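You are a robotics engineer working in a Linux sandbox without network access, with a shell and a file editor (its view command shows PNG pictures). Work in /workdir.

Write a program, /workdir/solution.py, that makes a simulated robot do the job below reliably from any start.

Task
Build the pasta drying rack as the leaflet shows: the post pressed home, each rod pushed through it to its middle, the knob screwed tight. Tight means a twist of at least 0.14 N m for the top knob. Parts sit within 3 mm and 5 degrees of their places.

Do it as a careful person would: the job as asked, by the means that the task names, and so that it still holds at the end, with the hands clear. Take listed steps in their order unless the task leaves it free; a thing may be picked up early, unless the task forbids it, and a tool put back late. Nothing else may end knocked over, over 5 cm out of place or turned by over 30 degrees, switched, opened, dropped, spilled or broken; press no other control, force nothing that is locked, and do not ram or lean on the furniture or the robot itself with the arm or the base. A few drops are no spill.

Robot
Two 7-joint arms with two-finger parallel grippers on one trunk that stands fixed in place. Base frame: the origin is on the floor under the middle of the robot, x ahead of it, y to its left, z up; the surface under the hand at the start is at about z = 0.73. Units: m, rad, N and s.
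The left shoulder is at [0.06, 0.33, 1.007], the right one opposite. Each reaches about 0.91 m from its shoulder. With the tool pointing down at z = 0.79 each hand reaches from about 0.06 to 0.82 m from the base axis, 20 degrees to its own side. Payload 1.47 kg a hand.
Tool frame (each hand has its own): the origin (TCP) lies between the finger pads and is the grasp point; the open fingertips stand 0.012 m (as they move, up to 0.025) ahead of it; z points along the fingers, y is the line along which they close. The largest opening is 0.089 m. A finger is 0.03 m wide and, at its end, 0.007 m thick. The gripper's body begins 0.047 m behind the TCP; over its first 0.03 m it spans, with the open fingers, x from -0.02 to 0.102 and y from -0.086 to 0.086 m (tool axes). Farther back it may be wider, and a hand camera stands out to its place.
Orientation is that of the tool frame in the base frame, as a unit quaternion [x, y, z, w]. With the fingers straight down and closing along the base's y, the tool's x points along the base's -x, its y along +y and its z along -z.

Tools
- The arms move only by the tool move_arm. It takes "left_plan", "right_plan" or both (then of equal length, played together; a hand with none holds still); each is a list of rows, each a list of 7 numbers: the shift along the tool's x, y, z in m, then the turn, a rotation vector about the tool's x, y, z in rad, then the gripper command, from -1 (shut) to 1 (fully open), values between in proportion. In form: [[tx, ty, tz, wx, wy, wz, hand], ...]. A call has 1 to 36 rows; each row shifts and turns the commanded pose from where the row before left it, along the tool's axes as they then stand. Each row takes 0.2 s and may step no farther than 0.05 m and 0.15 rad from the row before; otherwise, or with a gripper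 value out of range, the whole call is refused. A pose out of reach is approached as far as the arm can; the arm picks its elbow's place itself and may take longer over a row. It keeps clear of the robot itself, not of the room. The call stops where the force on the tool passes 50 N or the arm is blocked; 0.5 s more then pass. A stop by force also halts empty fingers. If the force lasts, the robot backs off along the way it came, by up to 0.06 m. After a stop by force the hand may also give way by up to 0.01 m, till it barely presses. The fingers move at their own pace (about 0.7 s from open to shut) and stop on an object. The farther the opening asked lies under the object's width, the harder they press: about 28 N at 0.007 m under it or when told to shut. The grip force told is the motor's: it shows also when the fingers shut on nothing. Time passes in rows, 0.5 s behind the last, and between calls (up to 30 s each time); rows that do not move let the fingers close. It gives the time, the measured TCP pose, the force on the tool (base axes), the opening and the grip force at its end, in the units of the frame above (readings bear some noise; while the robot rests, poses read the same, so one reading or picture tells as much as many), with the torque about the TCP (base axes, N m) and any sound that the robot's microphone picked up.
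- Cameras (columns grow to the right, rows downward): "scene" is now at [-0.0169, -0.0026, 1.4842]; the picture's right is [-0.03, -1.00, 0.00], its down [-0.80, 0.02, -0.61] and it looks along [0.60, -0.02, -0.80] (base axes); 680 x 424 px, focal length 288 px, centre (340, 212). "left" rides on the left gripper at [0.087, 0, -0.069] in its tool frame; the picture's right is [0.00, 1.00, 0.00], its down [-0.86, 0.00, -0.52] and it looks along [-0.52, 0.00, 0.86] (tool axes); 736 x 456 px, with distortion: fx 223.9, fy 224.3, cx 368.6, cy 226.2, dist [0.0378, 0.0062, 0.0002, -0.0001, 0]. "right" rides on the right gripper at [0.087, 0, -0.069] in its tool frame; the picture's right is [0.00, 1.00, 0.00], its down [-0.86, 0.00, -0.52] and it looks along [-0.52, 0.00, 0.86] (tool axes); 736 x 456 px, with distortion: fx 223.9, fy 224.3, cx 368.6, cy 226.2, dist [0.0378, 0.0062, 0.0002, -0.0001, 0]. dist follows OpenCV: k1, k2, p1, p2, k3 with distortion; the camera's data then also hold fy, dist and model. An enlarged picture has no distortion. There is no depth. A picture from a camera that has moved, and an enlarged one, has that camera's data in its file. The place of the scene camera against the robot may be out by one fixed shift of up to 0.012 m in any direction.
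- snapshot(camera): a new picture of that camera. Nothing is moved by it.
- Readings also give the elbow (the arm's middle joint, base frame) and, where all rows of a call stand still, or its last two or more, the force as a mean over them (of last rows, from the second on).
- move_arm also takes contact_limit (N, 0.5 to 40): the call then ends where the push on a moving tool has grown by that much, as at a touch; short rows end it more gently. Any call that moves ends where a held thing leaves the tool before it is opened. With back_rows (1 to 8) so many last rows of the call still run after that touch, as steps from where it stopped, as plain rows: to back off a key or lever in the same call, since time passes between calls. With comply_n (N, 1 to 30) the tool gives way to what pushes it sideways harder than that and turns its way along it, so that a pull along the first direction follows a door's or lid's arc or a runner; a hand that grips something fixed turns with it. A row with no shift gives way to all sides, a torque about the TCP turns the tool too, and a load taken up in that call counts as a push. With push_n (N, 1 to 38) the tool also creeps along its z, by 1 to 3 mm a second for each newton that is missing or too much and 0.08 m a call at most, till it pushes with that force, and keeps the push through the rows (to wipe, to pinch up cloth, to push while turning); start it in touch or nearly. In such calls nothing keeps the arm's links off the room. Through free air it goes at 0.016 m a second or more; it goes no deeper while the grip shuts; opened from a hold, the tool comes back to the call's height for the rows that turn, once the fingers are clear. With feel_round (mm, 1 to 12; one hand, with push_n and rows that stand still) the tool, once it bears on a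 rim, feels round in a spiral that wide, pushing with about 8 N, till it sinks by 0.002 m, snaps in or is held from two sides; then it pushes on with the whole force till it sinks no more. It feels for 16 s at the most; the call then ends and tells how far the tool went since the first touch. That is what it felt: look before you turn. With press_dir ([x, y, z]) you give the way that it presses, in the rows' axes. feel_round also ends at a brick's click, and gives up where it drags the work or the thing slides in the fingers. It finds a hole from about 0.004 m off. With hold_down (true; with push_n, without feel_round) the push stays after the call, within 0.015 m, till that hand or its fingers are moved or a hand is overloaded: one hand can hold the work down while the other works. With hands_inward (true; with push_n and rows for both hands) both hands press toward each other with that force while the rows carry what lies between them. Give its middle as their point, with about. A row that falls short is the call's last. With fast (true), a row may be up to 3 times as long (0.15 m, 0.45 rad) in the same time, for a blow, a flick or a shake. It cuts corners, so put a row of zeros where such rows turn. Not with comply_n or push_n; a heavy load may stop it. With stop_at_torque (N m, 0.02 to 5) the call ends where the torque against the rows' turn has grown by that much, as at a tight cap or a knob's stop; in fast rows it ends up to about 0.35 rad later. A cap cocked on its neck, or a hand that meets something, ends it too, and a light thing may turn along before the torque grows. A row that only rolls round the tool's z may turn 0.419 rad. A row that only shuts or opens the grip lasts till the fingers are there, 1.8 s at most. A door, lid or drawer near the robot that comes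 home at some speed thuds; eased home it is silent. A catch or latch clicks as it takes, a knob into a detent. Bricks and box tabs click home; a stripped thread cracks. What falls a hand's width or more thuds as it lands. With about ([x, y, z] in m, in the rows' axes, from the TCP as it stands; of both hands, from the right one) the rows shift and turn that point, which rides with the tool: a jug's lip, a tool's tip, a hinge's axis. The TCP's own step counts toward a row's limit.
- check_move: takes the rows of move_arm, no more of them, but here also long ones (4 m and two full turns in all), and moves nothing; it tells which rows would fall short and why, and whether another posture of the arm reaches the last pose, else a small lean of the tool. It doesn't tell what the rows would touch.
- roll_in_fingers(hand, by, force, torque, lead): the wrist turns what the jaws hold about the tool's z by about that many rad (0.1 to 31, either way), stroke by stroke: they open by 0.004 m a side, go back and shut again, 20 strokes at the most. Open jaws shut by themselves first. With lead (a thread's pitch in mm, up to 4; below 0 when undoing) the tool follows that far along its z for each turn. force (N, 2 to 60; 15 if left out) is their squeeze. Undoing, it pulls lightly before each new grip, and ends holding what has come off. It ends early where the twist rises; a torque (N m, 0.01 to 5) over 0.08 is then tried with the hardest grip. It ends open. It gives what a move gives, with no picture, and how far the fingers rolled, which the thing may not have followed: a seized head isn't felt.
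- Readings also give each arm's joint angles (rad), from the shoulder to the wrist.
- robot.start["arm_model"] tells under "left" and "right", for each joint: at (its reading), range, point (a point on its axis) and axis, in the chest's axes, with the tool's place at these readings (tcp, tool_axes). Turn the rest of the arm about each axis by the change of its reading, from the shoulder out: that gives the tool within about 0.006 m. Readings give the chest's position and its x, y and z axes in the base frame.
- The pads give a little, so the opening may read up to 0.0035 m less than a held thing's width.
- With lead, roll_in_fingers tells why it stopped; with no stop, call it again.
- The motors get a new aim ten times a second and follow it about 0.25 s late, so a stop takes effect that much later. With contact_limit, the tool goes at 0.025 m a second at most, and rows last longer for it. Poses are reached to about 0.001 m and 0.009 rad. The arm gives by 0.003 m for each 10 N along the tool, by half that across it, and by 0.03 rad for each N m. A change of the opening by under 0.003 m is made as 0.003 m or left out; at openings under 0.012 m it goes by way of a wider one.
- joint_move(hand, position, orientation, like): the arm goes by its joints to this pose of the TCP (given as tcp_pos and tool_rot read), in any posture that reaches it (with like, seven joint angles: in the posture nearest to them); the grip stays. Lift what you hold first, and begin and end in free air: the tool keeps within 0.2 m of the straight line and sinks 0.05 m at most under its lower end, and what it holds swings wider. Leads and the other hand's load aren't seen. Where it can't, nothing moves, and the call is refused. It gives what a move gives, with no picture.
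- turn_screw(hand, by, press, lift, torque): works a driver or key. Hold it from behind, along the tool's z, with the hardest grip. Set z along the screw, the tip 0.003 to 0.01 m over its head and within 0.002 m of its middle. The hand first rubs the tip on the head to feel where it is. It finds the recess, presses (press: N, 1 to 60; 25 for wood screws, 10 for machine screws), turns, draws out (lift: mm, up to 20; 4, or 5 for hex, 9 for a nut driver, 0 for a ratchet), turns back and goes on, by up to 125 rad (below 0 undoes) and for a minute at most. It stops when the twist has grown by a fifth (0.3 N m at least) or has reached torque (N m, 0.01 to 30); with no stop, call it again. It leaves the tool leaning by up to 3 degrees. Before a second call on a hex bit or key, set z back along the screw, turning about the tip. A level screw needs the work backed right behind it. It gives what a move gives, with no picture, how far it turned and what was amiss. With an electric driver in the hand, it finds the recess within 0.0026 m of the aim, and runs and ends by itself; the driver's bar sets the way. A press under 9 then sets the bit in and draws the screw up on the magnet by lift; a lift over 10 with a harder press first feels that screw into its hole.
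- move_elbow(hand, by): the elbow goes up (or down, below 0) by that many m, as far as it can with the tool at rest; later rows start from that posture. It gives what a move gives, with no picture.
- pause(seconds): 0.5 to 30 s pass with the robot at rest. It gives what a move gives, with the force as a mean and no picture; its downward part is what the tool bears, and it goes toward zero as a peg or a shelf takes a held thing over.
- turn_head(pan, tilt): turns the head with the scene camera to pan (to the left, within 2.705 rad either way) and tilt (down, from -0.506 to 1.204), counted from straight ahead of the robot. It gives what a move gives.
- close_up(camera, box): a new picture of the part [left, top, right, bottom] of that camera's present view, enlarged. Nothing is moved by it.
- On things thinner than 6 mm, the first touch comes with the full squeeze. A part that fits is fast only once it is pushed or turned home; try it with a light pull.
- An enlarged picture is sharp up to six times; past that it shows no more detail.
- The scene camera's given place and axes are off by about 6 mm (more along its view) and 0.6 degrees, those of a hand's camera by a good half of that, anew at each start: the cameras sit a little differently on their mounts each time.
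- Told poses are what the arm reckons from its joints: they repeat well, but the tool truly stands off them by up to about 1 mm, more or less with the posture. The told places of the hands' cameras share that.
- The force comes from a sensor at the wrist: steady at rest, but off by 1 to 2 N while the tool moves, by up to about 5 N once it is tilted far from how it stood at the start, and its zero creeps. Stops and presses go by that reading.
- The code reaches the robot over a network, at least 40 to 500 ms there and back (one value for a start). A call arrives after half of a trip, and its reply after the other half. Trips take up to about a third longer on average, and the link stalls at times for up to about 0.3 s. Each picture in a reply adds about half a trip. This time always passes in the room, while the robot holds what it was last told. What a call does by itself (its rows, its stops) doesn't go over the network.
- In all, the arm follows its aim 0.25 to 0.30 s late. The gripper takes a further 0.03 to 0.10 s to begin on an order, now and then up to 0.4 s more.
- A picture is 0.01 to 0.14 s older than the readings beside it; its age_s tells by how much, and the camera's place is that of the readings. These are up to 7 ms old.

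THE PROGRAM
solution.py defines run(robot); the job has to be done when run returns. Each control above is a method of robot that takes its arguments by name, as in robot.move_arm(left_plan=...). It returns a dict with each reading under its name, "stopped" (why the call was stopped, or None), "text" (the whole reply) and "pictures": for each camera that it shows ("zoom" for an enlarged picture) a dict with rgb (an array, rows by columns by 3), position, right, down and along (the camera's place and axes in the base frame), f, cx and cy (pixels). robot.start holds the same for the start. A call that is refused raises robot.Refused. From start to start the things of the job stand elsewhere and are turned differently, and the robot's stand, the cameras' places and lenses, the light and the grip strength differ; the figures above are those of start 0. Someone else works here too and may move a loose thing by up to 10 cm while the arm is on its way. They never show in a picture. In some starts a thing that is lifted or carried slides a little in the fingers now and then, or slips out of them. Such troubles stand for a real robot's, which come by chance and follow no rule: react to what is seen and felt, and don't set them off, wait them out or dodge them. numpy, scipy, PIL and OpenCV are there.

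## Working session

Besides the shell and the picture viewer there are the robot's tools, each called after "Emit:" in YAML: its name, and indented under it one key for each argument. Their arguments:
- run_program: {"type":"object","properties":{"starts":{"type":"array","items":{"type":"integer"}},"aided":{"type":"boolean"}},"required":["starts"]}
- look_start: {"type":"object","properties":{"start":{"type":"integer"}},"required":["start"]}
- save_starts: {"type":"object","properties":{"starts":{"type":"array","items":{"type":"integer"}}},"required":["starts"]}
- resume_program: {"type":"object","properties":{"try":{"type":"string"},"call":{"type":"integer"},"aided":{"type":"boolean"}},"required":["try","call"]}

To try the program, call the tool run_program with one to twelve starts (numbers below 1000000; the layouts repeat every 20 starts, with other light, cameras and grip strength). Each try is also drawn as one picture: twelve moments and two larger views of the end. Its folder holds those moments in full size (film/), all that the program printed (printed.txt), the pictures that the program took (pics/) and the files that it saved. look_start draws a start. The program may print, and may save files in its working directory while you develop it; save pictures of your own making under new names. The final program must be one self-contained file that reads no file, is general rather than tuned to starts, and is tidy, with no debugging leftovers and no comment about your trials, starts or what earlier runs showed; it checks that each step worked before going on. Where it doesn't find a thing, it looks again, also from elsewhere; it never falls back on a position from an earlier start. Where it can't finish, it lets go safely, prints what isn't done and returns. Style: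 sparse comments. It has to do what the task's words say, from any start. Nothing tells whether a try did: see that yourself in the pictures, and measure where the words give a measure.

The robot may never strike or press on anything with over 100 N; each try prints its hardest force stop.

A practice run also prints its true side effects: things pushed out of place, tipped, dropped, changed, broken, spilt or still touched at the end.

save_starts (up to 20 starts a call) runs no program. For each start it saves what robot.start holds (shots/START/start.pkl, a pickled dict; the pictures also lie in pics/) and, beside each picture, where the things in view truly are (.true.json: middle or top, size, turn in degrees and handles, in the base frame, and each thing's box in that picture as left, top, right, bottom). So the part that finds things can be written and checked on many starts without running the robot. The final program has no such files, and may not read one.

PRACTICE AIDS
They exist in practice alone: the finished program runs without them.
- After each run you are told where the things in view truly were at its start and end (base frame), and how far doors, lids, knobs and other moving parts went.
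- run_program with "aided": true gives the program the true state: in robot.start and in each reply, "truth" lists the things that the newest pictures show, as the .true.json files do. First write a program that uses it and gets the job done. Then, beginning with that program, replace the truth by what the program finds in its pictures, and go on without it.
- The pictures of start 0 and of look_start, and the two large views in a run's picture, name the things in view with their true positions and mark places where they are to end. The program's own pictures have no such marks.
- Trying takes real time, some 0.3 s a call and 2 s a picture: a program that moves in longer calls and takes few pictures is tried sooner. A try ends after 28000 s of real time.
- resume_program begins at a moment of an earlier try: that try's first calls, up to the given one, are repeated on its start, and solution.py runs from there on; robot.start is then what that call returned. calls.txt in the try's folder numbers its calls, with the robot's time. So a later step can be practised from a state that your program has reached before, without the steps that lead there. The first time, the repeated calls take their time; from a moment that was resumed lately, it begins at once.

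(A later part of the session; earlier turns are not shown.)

```bash
cd /workdir && sed -n 300,600p dev/p5_job.py
```

```text
        self.built = [foot]

    def mate(self, arm, home, depth):
        """Lowers the held part from depth above home into its seat and presses it."""
        arm.trim(raised(home, depth + 0.003), 0.003)
        arm.move(raised(home, -0.002), step=0.002, contact_limit=5)
        press = [float(v) for v in arm.aim[:3, :3].T @ -EZ]
        if arm.tcp[2, 3] - home[2, 3] > depth - 0.003:
            arm.play([arm.aim] * 3, push_n=15, feel_round=3, press_dir=press)
        arm.play([arm.aim] * 10, push_n=25, press_dir=press)
        arm.aim = arm.tcp.copy()
        if arm.tcp[2, 3] - home[2, 3] > depth / 2:
            raise Trouble("the part did not go into its seat")

    def set_cross_foot(self):
        arm = self.right
        held = self.pick(arm, CROSS, lambda T: self.foot_grasp(arm, T), 2 * FOOT[1])
        outward = toward(arm.outward(self.rack.T[:3, 3]))
        seat = max((spin(EZ * PI / 2), spin(EZ * -PI / 2)), key=lambda S: (self.rack.T @ S @ inv(held))[:3, 0] @ outward)
        arm.go(raised(arm.aim, 0.08), *(raised(self.rack.T @ seat, height) @ inv(held) for height in (0.09, 0.05)), step=0.025, rest=1)
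        held = self.in_hand(arm, CROSS, held)
        for height in (0.036, 0.019):
            arm.trim(raised(self.rack.T @ seat, height) @ inv(held))
            held = self.sight(arm, CROSS, held, [self.eyes.view(name, self.rack_points()) for name in (arm.side, "scene")])
        self.mate(arm, self.rack.T @ seat @ inv(held), 0.015)
        self.let_go(arm)
        self.built.append(Body(CROSS, self.rack, Frame(seat)))

    def post_grasp(self, T):
        side = unit(np.cross(T[:3, 2], EZ))
        return pose(carry(T, 0.15 * EZ) + 0.005 * EZ, np.column_stack([T[:3, 2], side, np.cross(T[:3, 2], side)]))

    def set_post(self):
        arm = self.right
        held = self.pick(arm, POST, self.post_grasp, 2 * POST_RADIUS, 0.062)
        top = FOOT[2] * EZ
        outward = toward(arm.outward(self.rack.T[:3, 3]))
        seat = max((pose(top), pose(top, rot(EZ * PI))), key=lambda S: (self.rack.T @ S @ inv(held))[:3, 2] @ outward)
        arm.go(raised(arm.aim, 0.22), raised(self.rack.T @ seat, 0.07) @ inv(held), step=0.025, turn=0.1, rest=1)
        held = self.in_hand(arm, POST, held)
        mouth = carry(self.rack.T, top)
        area = mouth + np.array([(x, y, z) for x in (-0.04, 0.04) for y in (-0.04, 0.04) for z in (-0.03, 0.1)])
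        for height in (0.039, 0.031):
            arm.trim(raised(self.rack.T @ seat, height) @ inv(held))
            views = [self.from_side(mouth, area), self.eyes.view("scene", np.vstack([area, mouth + 0.34 * EZ]))]
            held = self.sight(arm, POST, held, views)
        arm.heard.clear()
        self.mate(arm, self.rack.T @ seat @ inv(held), TENON[2])
        self.let_go(arm)
        self.post = Body(POST, self.rack, Frame(seat))
        self.built.append(self.post)
        arm.go(backed(arm.aim, 0.14))

    def post_top(self):
        return carry(self.post.T, POST_HEIGHT * EZ)

    def post_is_home(self):
        sounds = [line for line in self.right.heard if "snap" in line or "pop" in line]
        return bool(sounds) and "snap" in sounds[-1]

    def press_post(self):
        """Unless it has snapped in, presses the post with a fingertip on either side of its stud."""
        arm = self.right
        self.park(self.left, arm)
        self.find_rack()
        for _ in range(2):
            if self.post_is_home():
                return
            arm.width = 0.018
            goal = pose(self.post_top() + fingertip(arm.width) * EZ, down(ENTRY - PI))
            self.travel(arm, raised(goal, 0.025), rest=1)
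            arm.move(raised(goal, -0.005), step=0.004, contact_limit=4)
            arm.play([arm.aim] * 14, push_n=38)
            proud = arm.tcp[2, 3] - goal[2, 3]
            arm.aim, arm.width = arm.tcp.copy(), 0.024
            arm.go(raised(goal, 0.04))
        if proud > 3.5 * MM and not self.post_is_home():
            raise Trouble("the post will not go home")

    def turn_rack(self, k):
        """The right hand takes the post by its top, turns hole k to the entry side and holds it there."""
        arm = self.right
        turn = wrap(ENTRY - heading(self.post.T[:3, :3] @ toward(HOLES[k][1])), PI)
        top = self.post_top() - 0.012 * EZ
        start, end = pose(top, down(ENTRY - PI - turn)), pose(top, down(ENTRY - PI))
        if arm.miss(start)[0] > 0.01:
            arm.width = 0.065
            self.travel(arm, raised(start, 0.06), 0.38)
            arm.move(start, step=0.02, contact_limit=6)
        else:
            arm.grip(0.048)
        arm.trim(start)
        if abs(arm.grip(0) - 2 * POST_RADIUS) > 0.003:
            raise Trouble("the post's top was missed")
        arm.move(end, raised(end, -0.002), turn=0.07, rest=1)
        self.rack.T = pose(top, rot(EZ * turn)) @ pose(-top) @ self.rack.T

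    def rod_grasp(self, T):
        back = T[:3, 2] * np.sign(T[:3, 2] @ toward(self.left.outward(T[:3, 3]) + 0.5))
        in_comb = abs(T[2, 3] - self.table - 0.024) < 0.006
        hold = rod_hold(-0.025, 0.0165) if in_comb else rod_hold(-0.025, 0.0215, 0.12)
        return lengthwise(T[:3, 3], back, EZ) @ hold

    def feed(self, goal, zero):
        """Slides the held rod along its hole till the tool is at goal, giving way to side loads."""
        arm = self.left
        way = unit(goal[:3, 3] - arm.aim[:3, 3])
        ease, stops = [], 0
        while stops < 5:
            start = ease[0] if ease else arm.aim
            left = (goal[:3, 3] - start[:3, 3]) @ way
            stopped = arm.move(*ease, pose(way * min(left, 0.045)) @ start, step=0.0025, contact_limit=3, rest=3)
            if arm.opening < 0.008:
                break
            if left <= 0.045 and not stopped:
                return True
            stops += bool(stopped)
            side = np.cross(way, np.cross(arm.force - zero, way))
            shift = unit(side) * (0.5 + 0.3 * min(norm(side), 4)) * MM * (norm(side) > 0.8) - way * 0.002 * bool(stopped)
            ease = [pose(shift) @ arm.aim] if shift.any() else []
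        return False

    def enter_rod(self, k):
        """Brings a rod and pushes its tip through hole k."""
        arm = self.left
        held = self.pick(arm, ROD, self.rod_grasp, 2 * ROD_RADIUS, 0.019)
        lay, self.last_rod = arm.tcp @ held, None
        height, angle = HOLES[k]
        hole = lengthwise(height * EZ, toward(angle) * np.sign(self.post.T[:3, :3] @ toward(angle) @ toward(ENTRY)), EZ)
        hole = self.post.frames[1].T @ hole

        def holding(gap):
            """The tool pose with the rod's tip this far before the post."""
            rod = lengthwise(held[:3, 3], held[:3, 2] * np.sign(held[0, 2]), -EZ)
            return self.rack.T @ hole @ pose(EZ * (POST_RADIUS + gap + ROD_HALF)) @ inv(rod)

        over = raised(holding(0.06), 0.03)
        arm.go(raised(arm.aim, 0.012), raised(arm.aim, over[2, 3] - arm.aim[2, 3]), over, holding(0.035), step=0.03, turn=0.12)
        for _ in range(3):
            for gap in (0.025, 0.008):
                arm.go(holding(gap), step=0.01, rest=2)
                mouth = carry(self.rack.T @ hole, POST_RADIUS * EZ)
                views = [self.eyes.view(arm.side), self.eyes.view(arm.side, np.array([mouth, arm.tcp[:3, 3]]), 0.03),
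                         self.eyes.view("scene", np.vstack([self.rack_points(), corners(ROD, arm.tcp @ held)]))]
                held = self.sight(arm, ROD, held, views)
            arm.trim(holding(0.004))
            self.feed(holding(-2 * POST_RADIUS - 0.008), arm.force)
            offset = (inv(self.rack.T @ hole) @ arm.tcp @ held)[2, 3]
            if offset < ROD_HALF - (0.012 if arm.opening > 0.008 else 0):
                arm.source, self.last_rod = None, lay
                self.built.append(Body(ROD, self.rack, Frame(hole), Frame(hanging(offset))))
                return
            if arm.opening < 0.008:
                raise Trouble("the rod has slipped")
            arm.move(holding(0.025), step=0.003, contact_limit=15)
        raise Trouble("the rod would not go into its hole")

    def rod_offset(self, rod):
        """Measures how far the rod's middle stands out of the post, toward the left hand."""
        seat, others = rod.frames[2], [body for body in self.built if body is not rod]
        area = np.vstack([self.rack_points(), corners(ROD, rod.T)])
        views = [self.eyes.view(self.left.side), self.eyes.view("scene", area, 0.03)]
        slide = slide_to_ends(views, rod.T, 0.06, others[2:])
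        seat.T = seat.T @ pose(EZ * slide * (abs(slide) > 0.004))
        seat.restart([0.0003, 0.0003, 0.005], [0.015, 0.015, 0])
        self.measure(views)
        seat.restart()
        share = max(match(view, rod, others) for view in views)
        if share < 0.3:
            self.built.remove(rod)
        if share < GOOD_MATCH:
            raise Trouble("the rod is not where it was left")
        return seat.T[2, 3]

    def centre_rod(self, rod):
        """Takes the rod by its end and pushes it to its middle."""
        arm, seat, end = self.left, rod.frames[2], ROD_HALF - 0.025
        hold, clear = rod_hold(end, 0.008), rod_hold(end + 0.07, 0.008)
        for _ in range(6):
            arm.grip(0.028)
            arm.go(rod.T @ clear, rod.T @ pose((-0.05, 0.04, 0)) @ clear, step=0.025, rest=1)
            offset = self.rod_offset(rod)
            if abs(offset) < 1.3 * MM:
                return
            axis = chain(rod.frames[:2])
            lying = axis @ hanging(offset)
            arm.go(lying @ clear, lying @ hold, step=0.025, rest=3)
            zero, held = arm.force, inv(arm.tcp) @ lying
            held[1, 3] -= carry(held, end * EZ)[1]
            if abs(arm.grip(0) - 2 * ROD_RADIUS) > 0.003:
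                continue
            if offset > 2 * POST_RADIUS:
                arm.go(raised(axis @ pose(EZ * offset) @ inv(held), 0.001), step=0.002, rest=3)
            self.feed(axis @ inv(held), zero)
            seat.T = hanging((inv(axis) @ arm.tcp @ held)[2, 3])
        raise Trouble("the rod would not go to its middle")

    def set_rod(self, k):
        self.turn_rack(k)
        if len(self.built) == 3 + k:
            self.enter_rod(k)
        self.centre_rod(self.built[-1])

    def knob_grasp(self, T):
        """From above; leaning if the rack's rods are near, and so as to right the knob if it lies aslant."""
        centre = middle(KNOB, T)
        lean = np.clip(6 * (0.27 - norm(self.from_rack(centre))), 0, 0.5)
        azimuth = heading(self.from_rack(centre)) if lean else self.right.outward(centre)
        if not lean and T[2, 2] < 0.99:
            azimuth += wrap(heading(T[:3, 2]) + PI / 2 - azimuth, PI)
        R = down(azimuth, lean)
        return pose(centre + 0.005 * EZ - 0.01 * R[:, 2], R)

    def fetch_knob(self):
        """Gets the knob into the right hand, in line with the fingers. Gives its pose there."""
        arm = self.right
        for _ in range(3):
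            held = self.pick(arm, KNOB, self.knob_grasp, 2 * KNOB_RADIUS, 0.06)
            if held[2, 2] < -0.997:
                return held
            centre = middle(KNOB, arm.tcp @ held)
            cells, room = self.bare_spots(0.06)
            reach = norm((cells - arm.shoulder)[:, :2], axis=1)
            cost = np.maximum(0.31 - norm(self.from_rack(cells), axis=1), 0) + np.maximum(np.abs(reach - 0.45) - 0.15, 0)
            spot = cells[np.argmax(room - cost - 0.05 * norm(cells - centre, axis=1))]
            arm.go(backed(arm.aim, 0.08))
            self.put_down(arm, pose(spot + KNOB_HEIGHT / 2 * EZ - centre) @ arm.source)
        raise Trouble("the knob will not stand upright")

    def set_knob(self):
        arm = self.right
        self.recover()
        self.find_rack()
        held = self.fetch_knob()
        R = down(ENTRY - PI + 0.9)

        def holding(height):
            return pose(self.post_top() + height * EZ - R @ held[:3, 3], R)

        self.travel(arm, holding(0.04), 0.42, step=0.03, rest=1)
        held = self.in_hand(arm, KNOB, held)
        area = self.post_top() + np.array([(x, y, z) for x in (-0.03, 0.03) for y in (-0.03, 0.03) for z in (-0.08, 0.06)])
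        for height in (0.024, 0.017):
            arm.trim(holding(height))
            held = self.sight(arm, KNOB, held, [self.from_side(self.post_top(), area), self.eyes.view("scene", area), self.eyes.view("scene", self.rack_points())])
        arm.trim(holding(0.015))
        arm.move(holding(0.0), step=0.0015, contact_limit=3)

    def steps(self):
        yield "lay the lower foot", self.set_lower_foot, ()
        yield "fit the cross foot", self.set_cross_foot, ()
        yield "stand the post in the feet", self.set_post, ()
        yield "press the post home", self.press_post, ()
        for k in range(len(HOLES)):
            yield f"rod {k + 1}", self.set_rod, (k,)
        yield "screw on the knob", self.set_knob, ()

    def attempt(self, name, step, arguments):
        for again in range(3):
            try:
                if again:
                    self.recover()
                if again and self.rack:
                    self.find_rack()
                step(*arguments)
                return True
            except (Trouble, self.robot.Refused) as trouble:
                print(f"{name}: {trouble}")
        return False

    def work(self, first=0):
        steps = list(self.steps())[first:]
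        while steps and self.attempt(*steps[0]):
            steps.pop(0)
        if steps:
            print("not done:", ", ".join(name for name, _, _ in steps))


def run(robot):
    Job(robot).work()
```

```bash
cd /workdir && cat dev/p2_vision.py dev/p2_shapes.py
```

```text
class Frame:
    """A pose to be estimated, with how far it may lie from its first guess (own axes)."""

    def __init__(self, T, shift=0.0, turn=0.0):
        self.T, self.prior = T.copy(), T.copy()
        self.slack = np.r_[np.broadcast_to(shift, 3), np.broadcast_to(turn, 3)].astype(float)

    def restart(self, shift=0.0, turn=0.0):
        """Takes the present estimate as the first guess."""
        self.__init__(self.T, shift, turn)
        return self


def chain(frames):
    T = np.eye(4)
    for frame in frames:
        T = T @ frame.T
    return T


def colours(rgb):
    log = np.log(cv2.GaussianBlur(rgb.astype(np.float32), (0, 0), 0.8) + 4)
    red, yellow = log[..., 0] - log[..., 1], log[..., 1] - log[..., 2]
    return np.dstack([log.mean(2), red - yellow, red + yellow])


def table_colour(rgb):
    """Brightness, hue and saturation of the bare table, the largest wooden area in view."""
    c = colours(rgb).reshape(-1, 3)
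    c = c[c[:, 0] > 3.8]
    return np.median(c[c[:, 2] > np.percentile(c[:, 2], 93) - 0.15], axis=0)


def ramp(x, a, b):
    return np.clip((x - a) / (b - a), 0, 1)


def sample(image, uv):
    uv = uv.astype(np.float32)
    flat = uv.reshape(-1, uv.shape[-2], 2)
    out = cv2.remap(image, flat[..., 0], flat[..., 1], cv2.INTER_LINEAR, borderMode=cv2.BORDER_REPLICATE)
    return out.reshape(uv.shape[:-1] + image.shape[2:])


class View:
    """An undistorted picture, the frames that place its camera, and what is wood in it."""

    def __init__(self, pic, frames, table, hands=()):
        self.frames, self.hands = frames, list(hands)
        self.f, self.centre = pic["f"], np.array([pic["cx"], pic["cy"]])
        self.size = np.array(pic["rgb"].shape[1::-1])
        self.rgb = cv2.GaussianBlur(pic["rgb"].astype(np.float32), (0, 0), 0.7)
        bright, hue, sat = np.moveaxis(colours(pic["rgb"]) - table.astype(np.float32), 2, 0)
        wood = ramp(sat, -0.26, -0.16)
        dark = ramp(hue + 0.12 * np.clip(sat - 0.05, 0, 0.4) + 0.04 * np.clip(-bright - 0.3, 0, 0.7), 0.025, 0.06)
        self.maps = {"dark": wood * dark, "pale": wood * ramp(-hue, 0.035, 0.07), "wood": wood, "bright": bright}

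    def project(self, X):
        c = carry(inv(chain(self.frames)), X)
        depth = np.maximum(c[..., 2], 1e-3)
        return self.centre + self.f * c[..., :2] / depth[..., None], depth

    def shows(self, uv, border=2):
        return np.all((uv > border) & (uv < self.size - 1 - border), axis=-1)


class Body:
    def __init__(self, shape, *frames):
        self.shape, self.frames = shape, frames

    @property
    def T(self):
        return chain(self.frames)


def hidden(X, eye, bodies):
    """Which of the points X can't be seen from eye."""
    ray = eye - X
    length = norm(ray, axis=1, keepdims=True)
    out = np.zeros(len(X), bool)
    for body in bodies:
        back = inv(body.T)
        start, way = carry(back, X), (ray / length) @ back[:3, :3].T
        low, high = body.shape.box
        with np.errstate(divide="ignore", invalid="ignore"):
            t = np.stack([(low - start) / way, (high - start) / way])
        near = np.maximum(np.nanmax(t.min(0), axis=1), 1.5 * MM)
        far = np.minimum(np.nanmin(t.max(0), axis=1), length[:, 0] - 0.02)
        k = np.flatnonzero((far > near) & ~out)
        t = near[k, None] + (far - near)[k, None] * np.linspace(0.02, 0.98, 20)
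        out[k] = body.shape.inside(start[k, None] + t[..., None] * way[k, None]).any(1)
    return out


def in_line(X, eye, bodies):
    """Which of the points X have one of the bodies before or behind them."""
    return hidden(X + 0.4 * unit(X - eye), eye, bodies)


def find_edges(view, body, blockers, reach, rough):
    """Looks across the body's expected edges, within reach (m), for the real ones."""
    T, eye = body.T, chain(view.frames)[:3, 3]
    P, along, outward, outline = body.shape.edges(carry(inv(T), eye))
    X = carry(T, P)
    uv, depth = view.project(X)
    keep = view.shows(uv, 4) & (depth > 0.03) & (outline | (not rough))
    keep[keep] = ~hidden(X[keep], eye, blockers)
    if rough:
        alike = [other for other in blockers if other is not body and other.shape.wood == body.shape.wood]
        keep[keep] = ~in_line(X[keep], eye, alike)
    tangent = view.project(X + along @ T[:3, :3].T * 1e-4)[0] - uv
    keep &= norm(tangent, axis=1) > 0.1e-4 * view.f / depth
    if keep.sum() < 3:
        return None
    P, X, uv, depth, tangent = P[keep], X[keep], uv[keep], depth[keep], unit(tangent[keep])
    normal = tangent[:, ::-1] * [1, -1]
    side = view.project(X + outward[keep] @ T[:3, :3].T * 1e-4)[0] - uv
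    normal *= np.where(np.sum(side * normal, 1) < 0, -1, 1)[:, None]
    scale = view.f / depth
    span = np.maximum(reach * scale, 2.5)
    stride = np.maximum(span / 12, 0.5)
    across = np.arange(-18, 19) * stride[:, None]
    breadth = np.clip(0.5 * MM * scale, 0.7, 2.0)[:, None, None] * np.linspace(-1.5, 1.5, 5)[:, None]
    spots = (uv[:, None, None] + breadth[..., None] * tangent[:, None, None]
             + across[:, None, :, None] * normal[:, None, None])
    if rough:
        line = sample(view.maps[body.shape.wood], spots).mean(1)
        total = np.cumsum(line, axis=1)
        mean = (total[:, 4:] - total[:, :-4]) / 4
        score = np.pad(mean[:, :-5] - mean[:, 5:], ((0, 0), (5, 4)))
        least = 0.3
    else:
        line = sample(view.rgb, spots).mean(1)
        change = np.pad(line[:, 2:] - line[:, :-2], ((0, 0), (1, 1), (0, 0))) / (2 * stride[:, None, None])
        tone = unit(line + 4)
        shade = np.sum(change * tone, 2)
        tint = norm(change - shade[..., None] * tone, axis=2)
        score = np.hypot(shade, 3 * tint) / (norm(line.mean(1), axis=1, keepdims=True) + 20)
        least = 0.012
    peak = (score >= np.roll(score, 1, 1)) & (score > np.roll(score, -1, 1))
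    peak &= (np.abs(across) <= span[:, None]) & view.shows(spots[:, 2])
    best = np.argmax(score * peak * np.exp(-0.7 * (across / span[:, None]) ** 2), axis=1).clip(1, 35)
    k = np.arange(len(best))
    a, b, c = score[k, best - 1], score[k, best], score[k, best + 1]
    offset = across[k, best] + stride * np.clip(0.5 * (a - c) / np.minimum(a - 2 * b + c, -1e-9), -1, 1)
    weight = peak[k, best] * ramp(b, least, 2.5 * least) * ramp(sample(view.maps["wood"], spots[:, 2]).max(1), 0.1, 0.4)
    return {"P": P, "uv": uv + offset[:, None] * normal, "normal": normal, "weight": weight, "scale": scale}


def residuals(view, body, edges):
    X = carry(body.T, edges["P"])
    uv, depth = view.project(X)
    return np.sum((uv - edges["uv"]) * edges["normal"], axis=1), X, uv, depth


def improve(found, free, noise):
    """One robust Gauss-Newton step on all free frames."""
    slot = {id(frame): 6 * i for i, frame in enumerate(free)}
    slack = np.maximum(np.concatenate([frame.slack for frame in free]), 1e-6)
    drift = [inv(frame.prior) @ frame.T for frame in free]
    H = np.diag(slack ** -2)
    g = np.concatenate([np.r_[D[:3, 3], rotvec(D[:3, :3])] for D in drift]) / slack ** 2
    for view, body, edges in found:
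        r, X, uv, depth = residuals(view, body, edges)
        n = edges["normal"]
        pull = np.column_stack([n * view.f, -np.sum(n * (uv - view.centre), 1)]) / depth[:, None]
        pull = pull @ chain(view.frames)[:3, :3].T
        J = np.zeros((len(r), len(g)))
        for frames, sign in ((body.frames, 1), (view.frames, -1)):
            T = np.eye(4)
            for frame in frames:
                T = T @ frame.T
                if id(frame) in slot:
                    twist = np.hstack([pull @ T[:3, :3], np.cross(X - T[:3, 3], pull) @ T[:3, :3]])
                    J[:, slot[id(frame)]:slot[id(frame)] + 6] += sign * twist
        sigma = np.hypot(0.5, noise * edges["scale"])
        w = edges["weight"] / (1 + (r / sigma / 1.5) ** 2) ** 2 / (2 * sigma) ** 2
        H += J.T @ (J * w[:, None])
        g += J.T @ (w * r)
    step = -slack * np.linalg.solve(H * np.outer(slack, slack), g * slack)
    for frame in free:
        s = step[slot[id(frame)]:][:6]
        frame.T = frame.T @ pose(s[:3], rot(s[3:]))


def fit(scenes, reach=8 * MM):
    """Fits bodies to pictures, from within reach (m) of their poses; scenes holds (view, bodies)."""
    frames = [f for view, bodies in scenes for part in [view, *bodies] for f in part.frames]
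    free = list({id(f): f for f in frames if f.slack.any()}.values())
    stages = [(r, True) for r in reach * 0.6 ** np.r_[0, np.arange(8)] if r > 2 * MM]
    stages += [(r * MM, False) for r in (1.6, 1.2, 0.9, 0.7)]
    for span, rough in stages:
        found = [(view, body, find_edges(view, body, bodies + view.hands, span, rough))
                 for view, bodies in scenes for body in bodies]
        found = [item for item in found if item[2]]
        for noise in (0.6, 0.35, 0.2):
            improve(found, free, noise * span)


def match(view, body, others=()):
    """The share of the body's expected edges that the view shows in their places."""
    edges = find_edges(view, body, [body, *others, *view.hands], 0.7 * MM, False)
    if not edges:
        return 0.0
    met = np.abs(residuals(view, body, edges)[0]) < np.hypot(1.0, 0.5 * MM * edges["scale"])
    return np.sum(met & (edges["weight"] > 0.3)) / (len(met) + 6)


def line_samples(a, b, n1, n2, gap):
    """Points on a straight edge between two faces with normals n1 and n2."""
    a, b = np.asarray(a, float), np.asarray(b, float)
    n = max(2, int(norm(b - a) / gap))
    P = a + (b - a) * ((np.arange(n) + 0.7) / (n + 0.4))[:, None]
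    return np.stack(np.broadcast_arrays(P, unit(b - a), unit(n1), unit(n2)), 1)


def ring_samples(radius, z, slope1, slope2, n):
    """Points on a circle round z between two faces; slopes are the normals' elevations."""
    radial = toward((np.arange(n) + 0.5) * 2 * PI / n)
    normals = [radial * np.cos(s) + EZ * np.sin(s) for s in (slope1, slope2)]
    return np.stack([radial * radius + EZ * z, np.cross(EZ, radial), *normals], 1)


def facing(samples, eye):
    P, along, n1, n2 = np.moveaxis(samples, 1, 0)
    a, b = np.sum(unit(eye - P) * n1, 1), np.sum(unit(eye - P) * n2, 1)
    seen = (np.maximum(a, b) > 0.08) & (np.abs(a) + np.abs(b) > 0.1)
    return P[seen], along[seen], (n1 + n2)[seen], (np.minimum(a, b) < 0)[seen]


def limbs(radius, heights, eye):
    """The two outlines of a cylinder round z."""
    half = np.arccos(min(radius / max(norm(eye[:2]), 1e-6), 1))
    radial = np.repeat(toward(heading(eye) + np.array([half, -half])), len(heights), axis=0)
    P = radial * radius + EZ * np.tile(heights, 2)[:, None]
    return P, 0 * P + EZ, radial, np.ones(len(P), bool)


def joined(*parts):
    return [np.concatenate(columns) for columns in zip(*parts)]


class Foot:
    """A half-lapped foot: x along it, z up from the middle of its sole."""
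    wood = "dark"

    def __init__(self, notch_on_top):
        self.notch_on_top = notch_on_top
        L, W, H = FOOT
        self.box = np.array([[-L, -W, 0], [L, W, H]])
        if notch_on_top:
            half = [(L, 0), (L, FOOT_END), (FOOT_FLAT, H), (NOTCH + BEVEL, H), (NOTCH, H - BEVEL), (NOTCH, H / 2)]
            rim, (a, b) = H / 2, MORTISE
        else:
            half = [(NOTCH, H / 2), (NOTCH, 0), (L, 0), (L, FOOT_END), (FOOT_FLAT, H)]
            rim, (b, a) = H, MORTISE
        corners = np.array([(x, 0, z) for x, z in half] + [(-x, 0, z) for x, z in half[::-1]])
        normals = unit(np.cross(np.roll(corners, -1, 0) - corners, -EY))
        parts = []
        for i, c in enumerate(corners):
            following = corners[(i + 1) % len(corners)]
            if norm(following - c) > 0.01:
                parts += [line_samples(c + s * W * EY, following + s * W * EY, normals[i], s * EY, 0.005) for s in (1, -1)]
            concave = abs(abs(c[0]) - NOTCH) + abs(c[2] - H / 2) < 1e-6
            if normals[i] @ normals[i - 1] < 0.5 and not concave:
                parts.append(line_samples(c - W * EY, c + W * EY, normals[i], normals[i - 1], 0.003))
        for s in (1, -1):
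            parts.append(line_samples((s * a, -b, rim), (s * a, b, rim), EZ, -s * EX, 0.0015))
            parts.append(line_samples((-a, s * b, rim), (a, s * b, rim), EZ, -s * EY, 0.0015))
        self.samples = np.concatenate(parts)

    def edges(self, eye):
        P, along, outward, outline = facing(self.samples, eye)
        return P, along, outward, outline & (np.abs(P[:, 0]) > NOTCH + 2 * MM)

    def inside(self, P):
        x, y, z = np.abs(P[..., 0]), np.abs(P[..., 1]), P[..., 2]
        top = np.interp(x, [FOOT_FLAT, FOOT[0]], [FOOT[2], FOOT_END])
        notch = (x < NOTCH + 0.3 * MM) & ((z > FOOT[2] / 2 - 0.3 * MM) == self.notch_on_top)
        a, b = MORTISE if self.notch_on_top else MORTISE[::-1]
        return (z < top - 0.2 * MM) & (z > 0) & (x < FOOT[0]) & (y < FOOT[1] - 0.2 * MM) & ~notch & ~((x < a) & (y < b))


class Post:
    """The post: z up from its shoulder, x along the wide side of its tenon."""
    wood = "pale"

    def __init__(self):
        R = POST_RADIUS
        self.box = np.array([[-R, -R, -TENON[2]], [R, R, POST_HEIGHT]])
        a, b, depth = TENON
        parts = [ring_samples(R, 0, 0, -PI / 2, 36), ring_samples(R, POST_HEIGHT, 0, PI / 2, 36)]
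        for s in (1, -1):
            parts += [line_samples((s * a, t * b, -2 * MM), (s * a, t * b, 4 * MM - depth), s * EX, t * EY, 0.0015) for t in (1, -1)]
            parts.append(line_samples((TENON_BEVEL - a, s * b, -depth), (a - TENON_BEVEL, s * b, -depth), s * EY, -EZ, 0.0015))
        self.samples = np.concatenate(parts)
        t = (np.arange(20) + 0.5) * 2 * PI / 20
        side, up = HOLE_RADIUS * np.cos(t), HOLE_RADIUS * np.sin(t)
        out = np.sqrt(R ** 2 - side ** 2)
        rim = np.column_stack([out, side, up])
        rim = np.stack([rim, unit(np.column_stack([side * up / out, -up, side])), unit(rim * [1, 1, 0]), -unit(rim * [0, 1, 1])], 1)
        self.rims = np.concatenate([rim @ rot(EZ * (angle + flip)).T + np.outer([1, 0, 0, 0], EZ * height)
                                    for height, angle in PLAIN_HOLES for flip in (0, PI)])

    def edges(self, eye):
        rims = self.rims[np.sum(unit(eye - self.rims[:, 0]) * self.rims[:, 2], 1) > 0.15]
        return joined(facing(self.samples, eye), limbs(POST_RADIUS, np.arange(0.003, POST_HEIGHT, 0.004), eye),
                      (rims[:, 0], rims[:, 1], rims[:, 3], np.zeros(len(rims), bool)))

    def inside(self, P):
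        tenon = np.all(np.abs(P) < np.subtract(TENON, 0.2 * MM), axis=-1)
        return tenon | (norm(P[..., :2], axis=-1) < POST_RADIUS - 0.3 * MM) & (P[..., 2] > 0)


class Turned:
    """A round part about z with a cylinder as its second-lowest stretch; profile holds (radius, z)."""

    def __init__(self, wood, profile, gap):
        self.wood, self.profile, self.gap = wood, np.array(profile), gap
        r, z = self.profile.T
        self.box = np.array([[-r.max(), -r.max(), z[0]], [r.max(), r.max(), z[-1]]])
        slopes = np.r_[-PI / 2, np.arctan2(-np.diff(r), np.diff(z)), PI / 2]
        self.rings = [ring_samples(r[i], z[i], slopes[i], slopes[i + 1], int(r[i] / 0.00035)) for i in range(len(r))]

    def edges(self, eye):
        parts = [facing(ring, eye) for ring in self.rings]
        parts[1:-1] = [[column[part[3]] for column in part] for part in parts[1:-1]]
        (radius, low), (_, high) = self.profile[1:3]
        return joined(*parts, limbs(radius, np.arange(low + self.gap / 2, high, self.gap), eye))

    def inside(self, P):
        r, z = self.profile.T
        return norm(P[..., :2], axis=-1) < np.interp(P[..., 2], z, r, 0, 0) - 0.3 * MM


class Gripper:
    """What a gripper hides, in its tool frame."""
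    wood = None
    box = np.array([[-0.05, -0.09, -0.3], [0.05, 0.09, 0.027]])

    def __init__(self, opening):
        self.half = opening / 2
        self.tip = fingertip(opening)

    def inside(self, P):
        x, y, z = np.abs(P[..., 0]), np.abs(P[..., 1]) - self.half, P[..., 2] - self.tip
        finger = (x < 0.017) & (y > -0.0003) & (y < 0.012 + 0.6 * np.clip(-z - 0.01, 0, 0.06)) & (z < 0.002)
        return finger | (P[..., 2] < -0.045) & (x < 0.032 + 0.3 * (-0.045 - P[..., 2])) & (np.abs(P[..., 1]) < 0.06)


def fingertip(opening):
    """How far the fingertips stand ahead of the TCP."""
    return 0.025 - 0.013 * (opening / FULL_OPENING) ** 2
```

```bash
cd /workdir && cat dev/p2_search.py dev/p4_eyes.py dev/dbg0.py dev/draw.py dev/dbg1.py lg.sh
```

```text
LOWER, CROSS, POST = Foot(True), Foot(False), Post()
ROD = Turned("pale", [(0.004, -ROD_HALF), (ROD_RADIUS, 0.003 - ROD_HALF), (ROD_RADIUS, ROD_HALF - 0.003), (0.004, ROD_HALF)], 0.004)
KNOB = Turned("dark", [(0.0148, 0), (KNOB_RADIUS, 0.0033), (KNOB_RADIUS, 0.0217), (0.013, KNOB_HEIGHT)], 0.0015)
LYING = np.array([[0, 0, 1], [1, 0, 0], [0, 1, 0.0]])
CELL = 0.003
FLOOR_PLAN = np.stack(np.meshgrid(np.arange(0.12, 0.95, CELL), np.arange(-0.85, 0.85, CELL), indexing="ij"), -1)


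def corners(shape, T):
    low, high = shape.box
    return carry(T, np.array(np.meshgrid(*zip(low, high))).reshape(3, -1).T)


def middle(shape, T):
    return carry(T, shape.box.mean(0))


def at_height(z):
    return np.dstack([FLOOR_PLAN, np.full(FLOOR_PLAN.shape[:2], z)])


def overhead(view, name, z):
    """One of the view's maps, laid flat at height z."""
    uv, _ = view.project(at_height(z))
    return sample(view.maps[name], uv.clip(-9, 9999)) * view.shows(uv, 0)


def bars(plan, length, width, gap, count):
    """The best places for a bar in a flat map, as (score, place, angle)."""
    n = int((length / 2 + gap + 0.012) / CELL)
    x, y = np.mgrid[-n:n + 1, -n:n + 1] * CELL
    best, angles = np.zeros(plan.shape), np.zeros(plan.shape)
    for angle in np.arange(0, 180, 2 if length > width else 180) * DEG:
        u, v = np.abs(x * np.cos(angle) + y * np.sin(angle)), np.abs(y * np.cos(angle) - x * np.sin(angle))
        outside = np.maximum(u - length / 2, v - width / 2) if length > width else np.hypot(u, v) - width / 2
        core, rim = ramp(-outside, -CELL / 2, CELL / 2), (outside > gap) & (outside < gap + 0.009)
        score = cv2.filter2D(plan.astype(np.float32), -1, core / core.sum() - rim / rim.sum(), borderType=cv2.BORDER_CONSTANT)
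        angles[score > best] = angle
        best = np.maximum(best, score)
    found = []
    for _ in range(count):
        k = np.unravel_index(np.argmax(best), best.shape)
        found.append((best[k], FLOOR_PLAN[k], angles[k]))
        offset = (FLOOR_PLAN - FLOOR_PLAN[k]) @ rot(EZ * angles[k])[:2, :2]
        best[(np.abs(offset[..., 0]) < length * 0.7 + 0.01) & (np.abs(offset[..., 1]) < width * 0.8 + 0.006)] = 0
    return [item for item in found if item[0] > 0.3]


def guesses(view, shape, table_z, near=None, known=()):
    """Rough poses of parts of this shape that lie on the table in the view, best first."""
    length, width, gap, z, count = {LOWER: (0.24, 0.046, 0.006, 0.018, 3), CROSS: (0.24, 0.046, 0.006, 0.022, 3),
                                    POST: (0.32, 0.036, 0.006, 0.028, 2), ROD: (0.3, 0.012, 0.004, 0.024, 12),
                                    KNOB: (0.036, 0.036, 0.008, 0.02, 4)}[shape]
    plan = overhead(view, shape.wood, table_z + z)
    if near is not None:
        plan[norm(FLOOR_PLAN - near[:2], axis=2) > 0.16 + length / 2] = 0
    cells = np.nonzero(plan > 0.05)
    plan[tuple(np.array(cells)[:, hidden_by_parts(view, at_height(table_z + z)[cells], known)])] = 0
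    poses = []
    for _, (x, y), angle in bars(plan, length, width, gap, count):
        R = rot(EZ * angle) @ (LYING if shape in (POST, ROD) else np.eye(3))
        poses.append(pose(np.array([x, y, table_z + z]) - R @ shape.box.mean(0), R))
    return poses


def hidden_by_parts(view, X, bodies):
    """Which points appear at or next to one of the bodies."""
    mask = np.zeros(view.size[::-1], np.uint8)
    for body in bodies:
        uv, depth = view.project(corners(body.shape, body.T))
        if depth.min() > 0.01:
            cv2.fillConvexPoly(mask, cv2.convexHull(uv.clip(-9999, 9999).astype(np.int32)), 1)
    mask = cv2.dilate(mask, np.ones((5, 5), np.uint8))
    u, v = np.clip(view.project(X)[0], 0, view.size - 1).astype(int).T
    return mask[v, u] > 0


def hole_darkness(views, T):
    """How much darker than their rims the post's holes look, were it at T."""
    total = []
    for view in views:
        eye = chain(view.frames)[:3, 3]
        for height, angle in PLAIN_HOLES:
            for out in (toward(angle), -toward(angle)):
                spot = carry(T, out * POST_RADIUS + EZ * (height + np.array([0, 0.003, -0.003, 0.0098, -0.0098]))[:, None])
                uv, _ = view.project(spot)
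                square = unit(eye - spot[0]) @ T[:3, :3] @ out
                if square > 0.4 and view.shows(uv).all():
                    bright = sample(view.maps["bright"], uv)
                    total.append(square * np.clip(bright[3:].max() - bright[:3].mean(), 0, 0.8))
    return sum(total) / (len(total) + 2)


def slide_to_ends(views, T, reach, others=()):
    """How far along itself the rod at T has to go to cover what the views show of it."""
    n = int(reach / MM)
    X = carry(T, np.outer(np.arange(-ROD_HALF / MM - n, ROD_HALF / MM + n + 1) * MM, EZ))
    gain = np.zeros(len(X))
    for view in views:
        uv, depth = view.project(X)
        eye = chain(view.frames)[:3, 3]
        seen = view.shows(uv) & (depth > 0.03) & ~hidden(X, eye, view.hands) & ~in_line(X, eye, others)
        gain += seen * (sample(view.maps["pale"], uv.clip(-9, 9999)) - 0.5)
    shifts = np.arange(-n, n + 1)
    return shifts[np.argmax(np.convolve(gain, np.ones(len(X) - 2 * n), "valid") - 0.05 * np.abs(shifts))] * MM


def fit_lying(views, shape, T, reach=10 * MM):
    """Fits a part that lies loose, from a rough pose. Gives its pose and how well it matches."""
    def attempt(start, span, turn):
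        pivot = pose(shape.box.mean(0))
        body = Body(shape, Frame(start @ pivot, 0.012, turn), Frame(inv(pivot)))
        for view in views:
            view.frames[0].T = view.frames[0].prior.copy()
        fit([(view, [body]) for view in views], span)
        return body.T, min(match(view, body) for view in views)

    if shape is POST:
        T = attempt(T, reach, [0.06, 0.06, 0])[0]
        ends = [T, T @ pose(EZ * (POST_HEIGHT - TENON[2]), rot(EX * PI)), T @ pose(EZ * POST_HEIGHT, rot(EX * PI))]
        options = [E @ pose(EZ * slide, rot(EZ * roll)) for E in ends
                   for slide in (-0.012, -0.006, 0, 0.006, 0.012) for roll in np.arange(0, PI, 12 * DEG)]
        return attempt(max(options, key=lambda option: hole_darkness(views, option)), 5 * MM, [0.03, 0.03, 0.15])
    if shape is ROD:
        T = attempt(T, min(reach, 7 * MM), [0.04, 0.04, 0])[0]
        return attempt(T @ pose(EZ * slide_to_ends(views, T, 0.15)), 4 * MM, [0.04, 0.04, 0])
    if shape is KNOB:
        pivot = pose(shape.box.mean(0))
        tips = [0 * EZ] + [toward(a) * 0.4 for a in np.arange(6) * PI / 3]
        results = []
        for tip in tips:
            results.append(attempt(T @ pivot @ spin(tip) @ inv(pivot), reach, [0.2, 0.2, 0]))
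            if results[-1][1] > 0.8:
                break
        return max(results, key=lambda result: result[1])
    results = [attempt(T, reach, [0.1, 0.05, 0.08])]
    for roll in (0.17, -0.17):
        if results[-1][1] < 0.85:
            results.append(attempt(results[0][0] @ spin(EX * roll), 4 * MM, [0.1, 0.05, 0.08]))
    return max(results, key=lambda result: result[1])


class Eyes:
    """The three cameras and how each sits on its mount."""

    def __init__(self, robot, arms):
        self.robot, self.arms = robot, arms
        pictures = robot.start["pictures"]
        self.wide = {name: dict(pic, rgb=None, size=pic["rgb"].shape[1::-1]) for name, pic in pictures.items()}
        self.table = {name: table_colour(pic["rgb"]) for name, pic in pictures.items()}
        self.nominal = {side: inv(arm.tcp) @ camera_pose(self.wide[side]) for side, arm in arms.items()}
        self.nominal["scene"] = np.eye(4)
        self.mount = {name: Frame(T) for name, T in self.nominal.items()}

    def box(self, name, points, margin):
        """The part of the camera's picture that holds the points."""
        pic = self.wide[name]
        size = np.array(pic["size"], float)
        if points is None:
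            return [0.0, 0.0, *map(float, size)]
        stance = self.arms[name].tcp if name in self.arms else camera_pose(pic)
        c = carry(inv(stance @ self.mount[name].T), points)
        depth = np.maximum(c[:, 2:], 0.02)
        spots = np.concatenate([c[:, :2] + s * margin for s in (1, -1)]) / np.tile(depth, (2, 1))
        r2 = np.minimum(np.sum(spots ** 2, 1, keepdims=True), 4)
        k1, k2 = pic.get("dist", (0, 0))[:2]
        uv = np.clip(spots * (1 + k1 * r2 + k2 * r2 ** 2) * pic["f"] + [pic["cx"], pic["cy"]], 0, size)
        extent = size * np.clip((np.ptp(uv, axis=0) / size).max(), 1 / 6, 1)
        corner = np.clip((uv.min(0) + uv.max(0) - extent) / 2, 0, size - extent)
        return [float(v) for v in (*corner, *(corner + extent))]

    def view(self, name, points=None, margin=0.012):
        pic = self.robot.close_up(camera=name, box=self.box(name, points, margin))["pictures"]["zoom"]
        stance = Frame(camera_pose(pic) @ inv(self.nominal[name]), 0.5 * MM, 0.001)
        hands = [Body(Gripper(arm.opening), Frame(arm.tcp)) for arm in self.arms.values()]
        return View(pic, [stance, self.mount[name]], self.table[name], hands)

    def stand(self, arm, target, azimuth, lean, distance):
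        """The tool pose from which the hand's camera sees the target clear of the fingers."""
        away = (target - arm.shoulder) * [1, 1, 0]
        R = rot(np.cross(unit(away), EZ) * np.clip(2.5 * (norm(away) - 0.58), 0, 0.5)) @ down(azimuth, lean)
        eye = target - distance * R @ rot(EY * -0.26) @ EZ
        return pose(eye - R @ self.mount[arm.side].T[:3, 3], R)



import pickle as _pk, time as _time
from PIL import Image as _Image
np.set_printoptions(precision=4, suppress=True, linewidth=200)
_LOG = None
def log(*a):
    global _LOG
    if _LOG is None: _LOG = open('log.txt', 'w')
    print(*a, file=_LOG); _LOG.flush()
class Spy:
    def __init__(s, r): s.r = r; s.start = r.start; s.Refused = r.Refused; s.n = 0; s.last = r.start; s.npic = 0; s.truth = r.start.get('truth')
    def __getattr__(s, name):
        f = getattr(s.r, name)
        def call(**kw):
            s.n += 1
            try: r = f(**kw)
            except s.r.Refused as e:
                log(f'#{s.n} {name} REFUSED {e}'); raise
            if r.get('truth'): s.truth = r['truth']
            if name in ('snapshot', 'close_up'):
                s.npic += 1
                log(f"#{s.n} pic{s.npic} {kw['camera']}")
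            elif name == 'check_move':
                log(f'#{s.n} check', r['text'])
            else:
                s.last = r
                hs = [h for h in ('left', 'right') if h + '_plan' in kw or kw.get('hand') == h] or ['left', 'right']
                known = ('tcp_pos','tool_rot','contact_force','mean force','wrist_torque','opening','finger_force','joint angles','elbow','chest ','head pan','joints allow')
                extra = [l for l in r['text'].split('\n') if not any(k in l.split(':')[0] for k in known) and not l.startswith('t:')]
                for h in hs:
                    o = ' '.join(f'{k}={np.round(v, 2) if k in ("press_dir", "by") else v}' for k, v in kw.items() if not k.endswith('_plan') and k not in ('position', 'orientation', 'like', 'hand'))
                    extra = [e.replace('the force on the tool changed by as much as was asked; the commanded pose now lies on the row\'s line, as far along as the tool got', 'touch') for e in extra]
                    log(f"#{s.n} t={r['t']} {name if name != 'move_arm' else ''} {h[0].upper()} n={len(kw.get(h + '_plan', []))} {o or ''} p={r[h + '_tcp_pos']} F={r.get(h + '_mean force', r[h + '_contact_force'])} T={r[h + '_wrist_torque']} op={r[h + '_opening']}/{r[h + '_finger_force']} q={[round(v, 1) for v in r[h + '_joint angles']]} ey={r[h + '_elbow'][1]:.2f} {extra or ''}")
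            return r
        return call
def draw(view, bodies, name=None, marks=True):
    im = np.clip(view.rgb, 0, 255).astype(np.uint8).copy()
    for body in bodies:
        e = find_edges(view, body, bodies + view.hands, 0.7 * MM, False)
        if not e: continue
        r, X, uv, d = residuals(view, body, e)
        ok = (np.abs(r) < np.hypot(1.0, 0.5 * MM * e['scale'])) & (e['weight'] > 0.3)
        for p, o in zip(uv, ok):
            cv2.circle(im, (int(round(p[0] * 8)), int(round(p[1] * 8))), 8, (0, 255, 0) if o else (255, 0, 0), -1, cv2.LINE_AA, 3)
    if name: cv2.imwrite(name, im[..., ::-1], [cv2.IMWRITE_JPEG_QUALITY, 88])
    return im
def sheet(ims, cols=2, scale=1, out='/workdir/m.png'):
    w = max(i.shape[1] for i in ims); h = max(i.shape[0] for i in ims)
    W = np.zeros((h * ((len(ims) + cols - 1) // cols), w * cols, 3), np.uint8)
    for k, i in enumerate(ims): W[(k // cols) * h:, (k % cols) * w:][:i.shape[0], :i.shape[1]] = i
    cv2.imwrite(out, cv2.resize(W, None, fx=scale, fy=scale, interpolation=cv2.INTER_AREA)[..., ::-1])
def six(T): return np.round(np.r_[T[:3, 3] * 1000, rotvec(T[:3, :3]) / DEG], 2)

_n = [0]
_fit = fit
def fit(scenes, reach=8 * MM):
    _fit(scenes, reach); _last[:] = [scenes]
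_last = [None]
def show(tag, scenes=None):
    scenes = scenes or _last[0]
    _n[0] += 1
    for k, (v, b) in enumerate(scenes):
        draw(v, b, f'd{_n[0]:03d}_{tag}_{k}.jpg')
    log(f'  d{_n[0]:03d}', tag, [[round(float(match(v, x, b)), 2) for x in (b if len(b) < 5 else b[:3] + b[-1:])] for v, b in scenes])
def _hook(cls, name, after):
    if not hasattr(cls, name): return
    f = getattr(cls, name)
    def g(self, *a, **k):
        try: r = f(self, *a, **k)
        except Trouble as e:
            log('  TROUBLE in', name, e)
            if _last[0] and name in ('in_hand', 'calibrate', 'sight', 'rod_offset', 'find_rack'): show('bad_' + name)
            raise
        after(self, r, *a, **k); return r
    setattr(cls, name, g)
def _ex(self, r, arm, shape, *a):
    log('  examine', NAMES[shape], None if r is None else (six(r[0]), middle(shape, r[0])))
    if r is None and _last[0]: show('bad_examine')
def _truth(self, word, near):
    t = self.robot.truth
    if t:
        c = [x['centre'] for x in t if word in x['name']]
        if c: return min(c, key=lambda p: norm(np.subtract(p, near)))
_hook(Job, 'examine', _ex)
_hook(Job, 'take', lambda self, r, arm, shape, *a: (log('  held', None if r is None else six(r)), show('take' if r is not None else 'bad_take')))
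_hook(Job, 'in_hand', lambda self, r, arm, shape, held, *a, **k: (log('  in hand', six(inv(held) @ r)), show('inhand')))
_hook(Job, 'sight', lambda self, r, arm, shape, held, *a, **k: (log('  sight: held moved', six(inv(held) @ r), 'rack', six(self.rack.T)), show('sight')))
_hook(Job, 'rod_offset', lambda self, r, rod: (log('  rod offset', six(rod.frames[2].T), 'at', rod.T[:3, 3], 'rack', six(self.rack.T), 'true', _truth(self, 'drying rod', rod.T[:3, 3]), _truth(self, 'drilled post', rod.T[:3, 3])), show('offset')))
_hook(Job, 'find_rack', lambda self, r: (log('  find rack', six(self.rack.T)), show('rack')))
_hook(Job, 'calibrate', lambda self, r, *a: (log('  calib', six(self.rack.T), {n: six(inv(self.eyes.nominal[n]) @ m.T) for n, m in self.eyes.mount.items()}), log('  calib', [round(float(match(v, b[0])), 2) for v, b in _last[0]])))
_hook(Job, 'mate', lambda self, r, arm, home, *a, **k: log('  mate end', six(inv(home) @ arm.tcp)))
_hook(Arm, 'trim', lambda self, r, goal, *a, **k: log('  trim', six(inv(goal) @ self.tcp)))

_G = dict(LOWER=LOWER, CROSS=CROSS, POST=POST, ROD=ROD, KNOB=KNOB, Frame=Frame, Body=Body, Arm=Arm, Eyes=Eyes, Job=Job)
def save_job(job, path):
    class P(_pk.Pickler):
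        def persistent_id(s, o):
            if o is job.robot: return 'robot'
            for k, v in _G.items():
                if o is v: return k
    with open(path, 'wb') as f: P(f, 4).dump(job)
def load_job(robot, path):
    class U(_pk.Unpickler):
        def persistent_load(s, k): return robot if k == 'robot' else _G[k]
    job = U(open(path, 'rb')).load()
    return job
_attempt = Job.attempt
def _att(self, name, *a):
    for arm in (self.left, self.right): arm.reply = {k: v for k, v in arm.reply.items() if k != 'pictures'}
    i = [s[0] for s in self.steps()].index(name)
    log(f'== step {i} {name} after call {self.robot.n} cpu {_time.process_time():.0f} wall {_time.time() - _t0:.0f}')
    save_job(self, f'ck{i:02d}.pkl')
    return _attempt(self, name, *a)
Job.attempt = _att
_t0 = _time.time()
_run = run
RESUME = None
def run(robot):
    import traceback
    try:
        robot = Spy(robot)
        if RESUME:
            job = load_job(robot, f'/workdir/runs/{RESUME[0]}/ck{RESUME[1]:02d}.pkl')
            robot.n = RESUME[2]
            if len(RESUME) > 3: RESUME[3](job)
            else: job.work(RESUME[1])
        else: _run(robot)
        log(f'== end cpu {_time.process_time():.0f} wall {_time.time() - _t0:.0f}')
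    except Exception:
        log(traceback.format_exc()); print(traceback.format_exc()[-600:])
#!/bin/bash
# lg.sh run from to
d=$(ls -d /workdir/runs/$1*); awk -v a=${2:-0} -v b=${3:-99999} '{ if (match($0,/^#[0-9]+/)) n=substr($0,2,RLENGTH-1)+0; if (n>=a && n<=b) print }' $d/log.txt | grep -v '^#[0-9]* pic' | sed 's/array(//g; s/, /,/g; s/  */ /g' | cut -c1-${4:-330}
```

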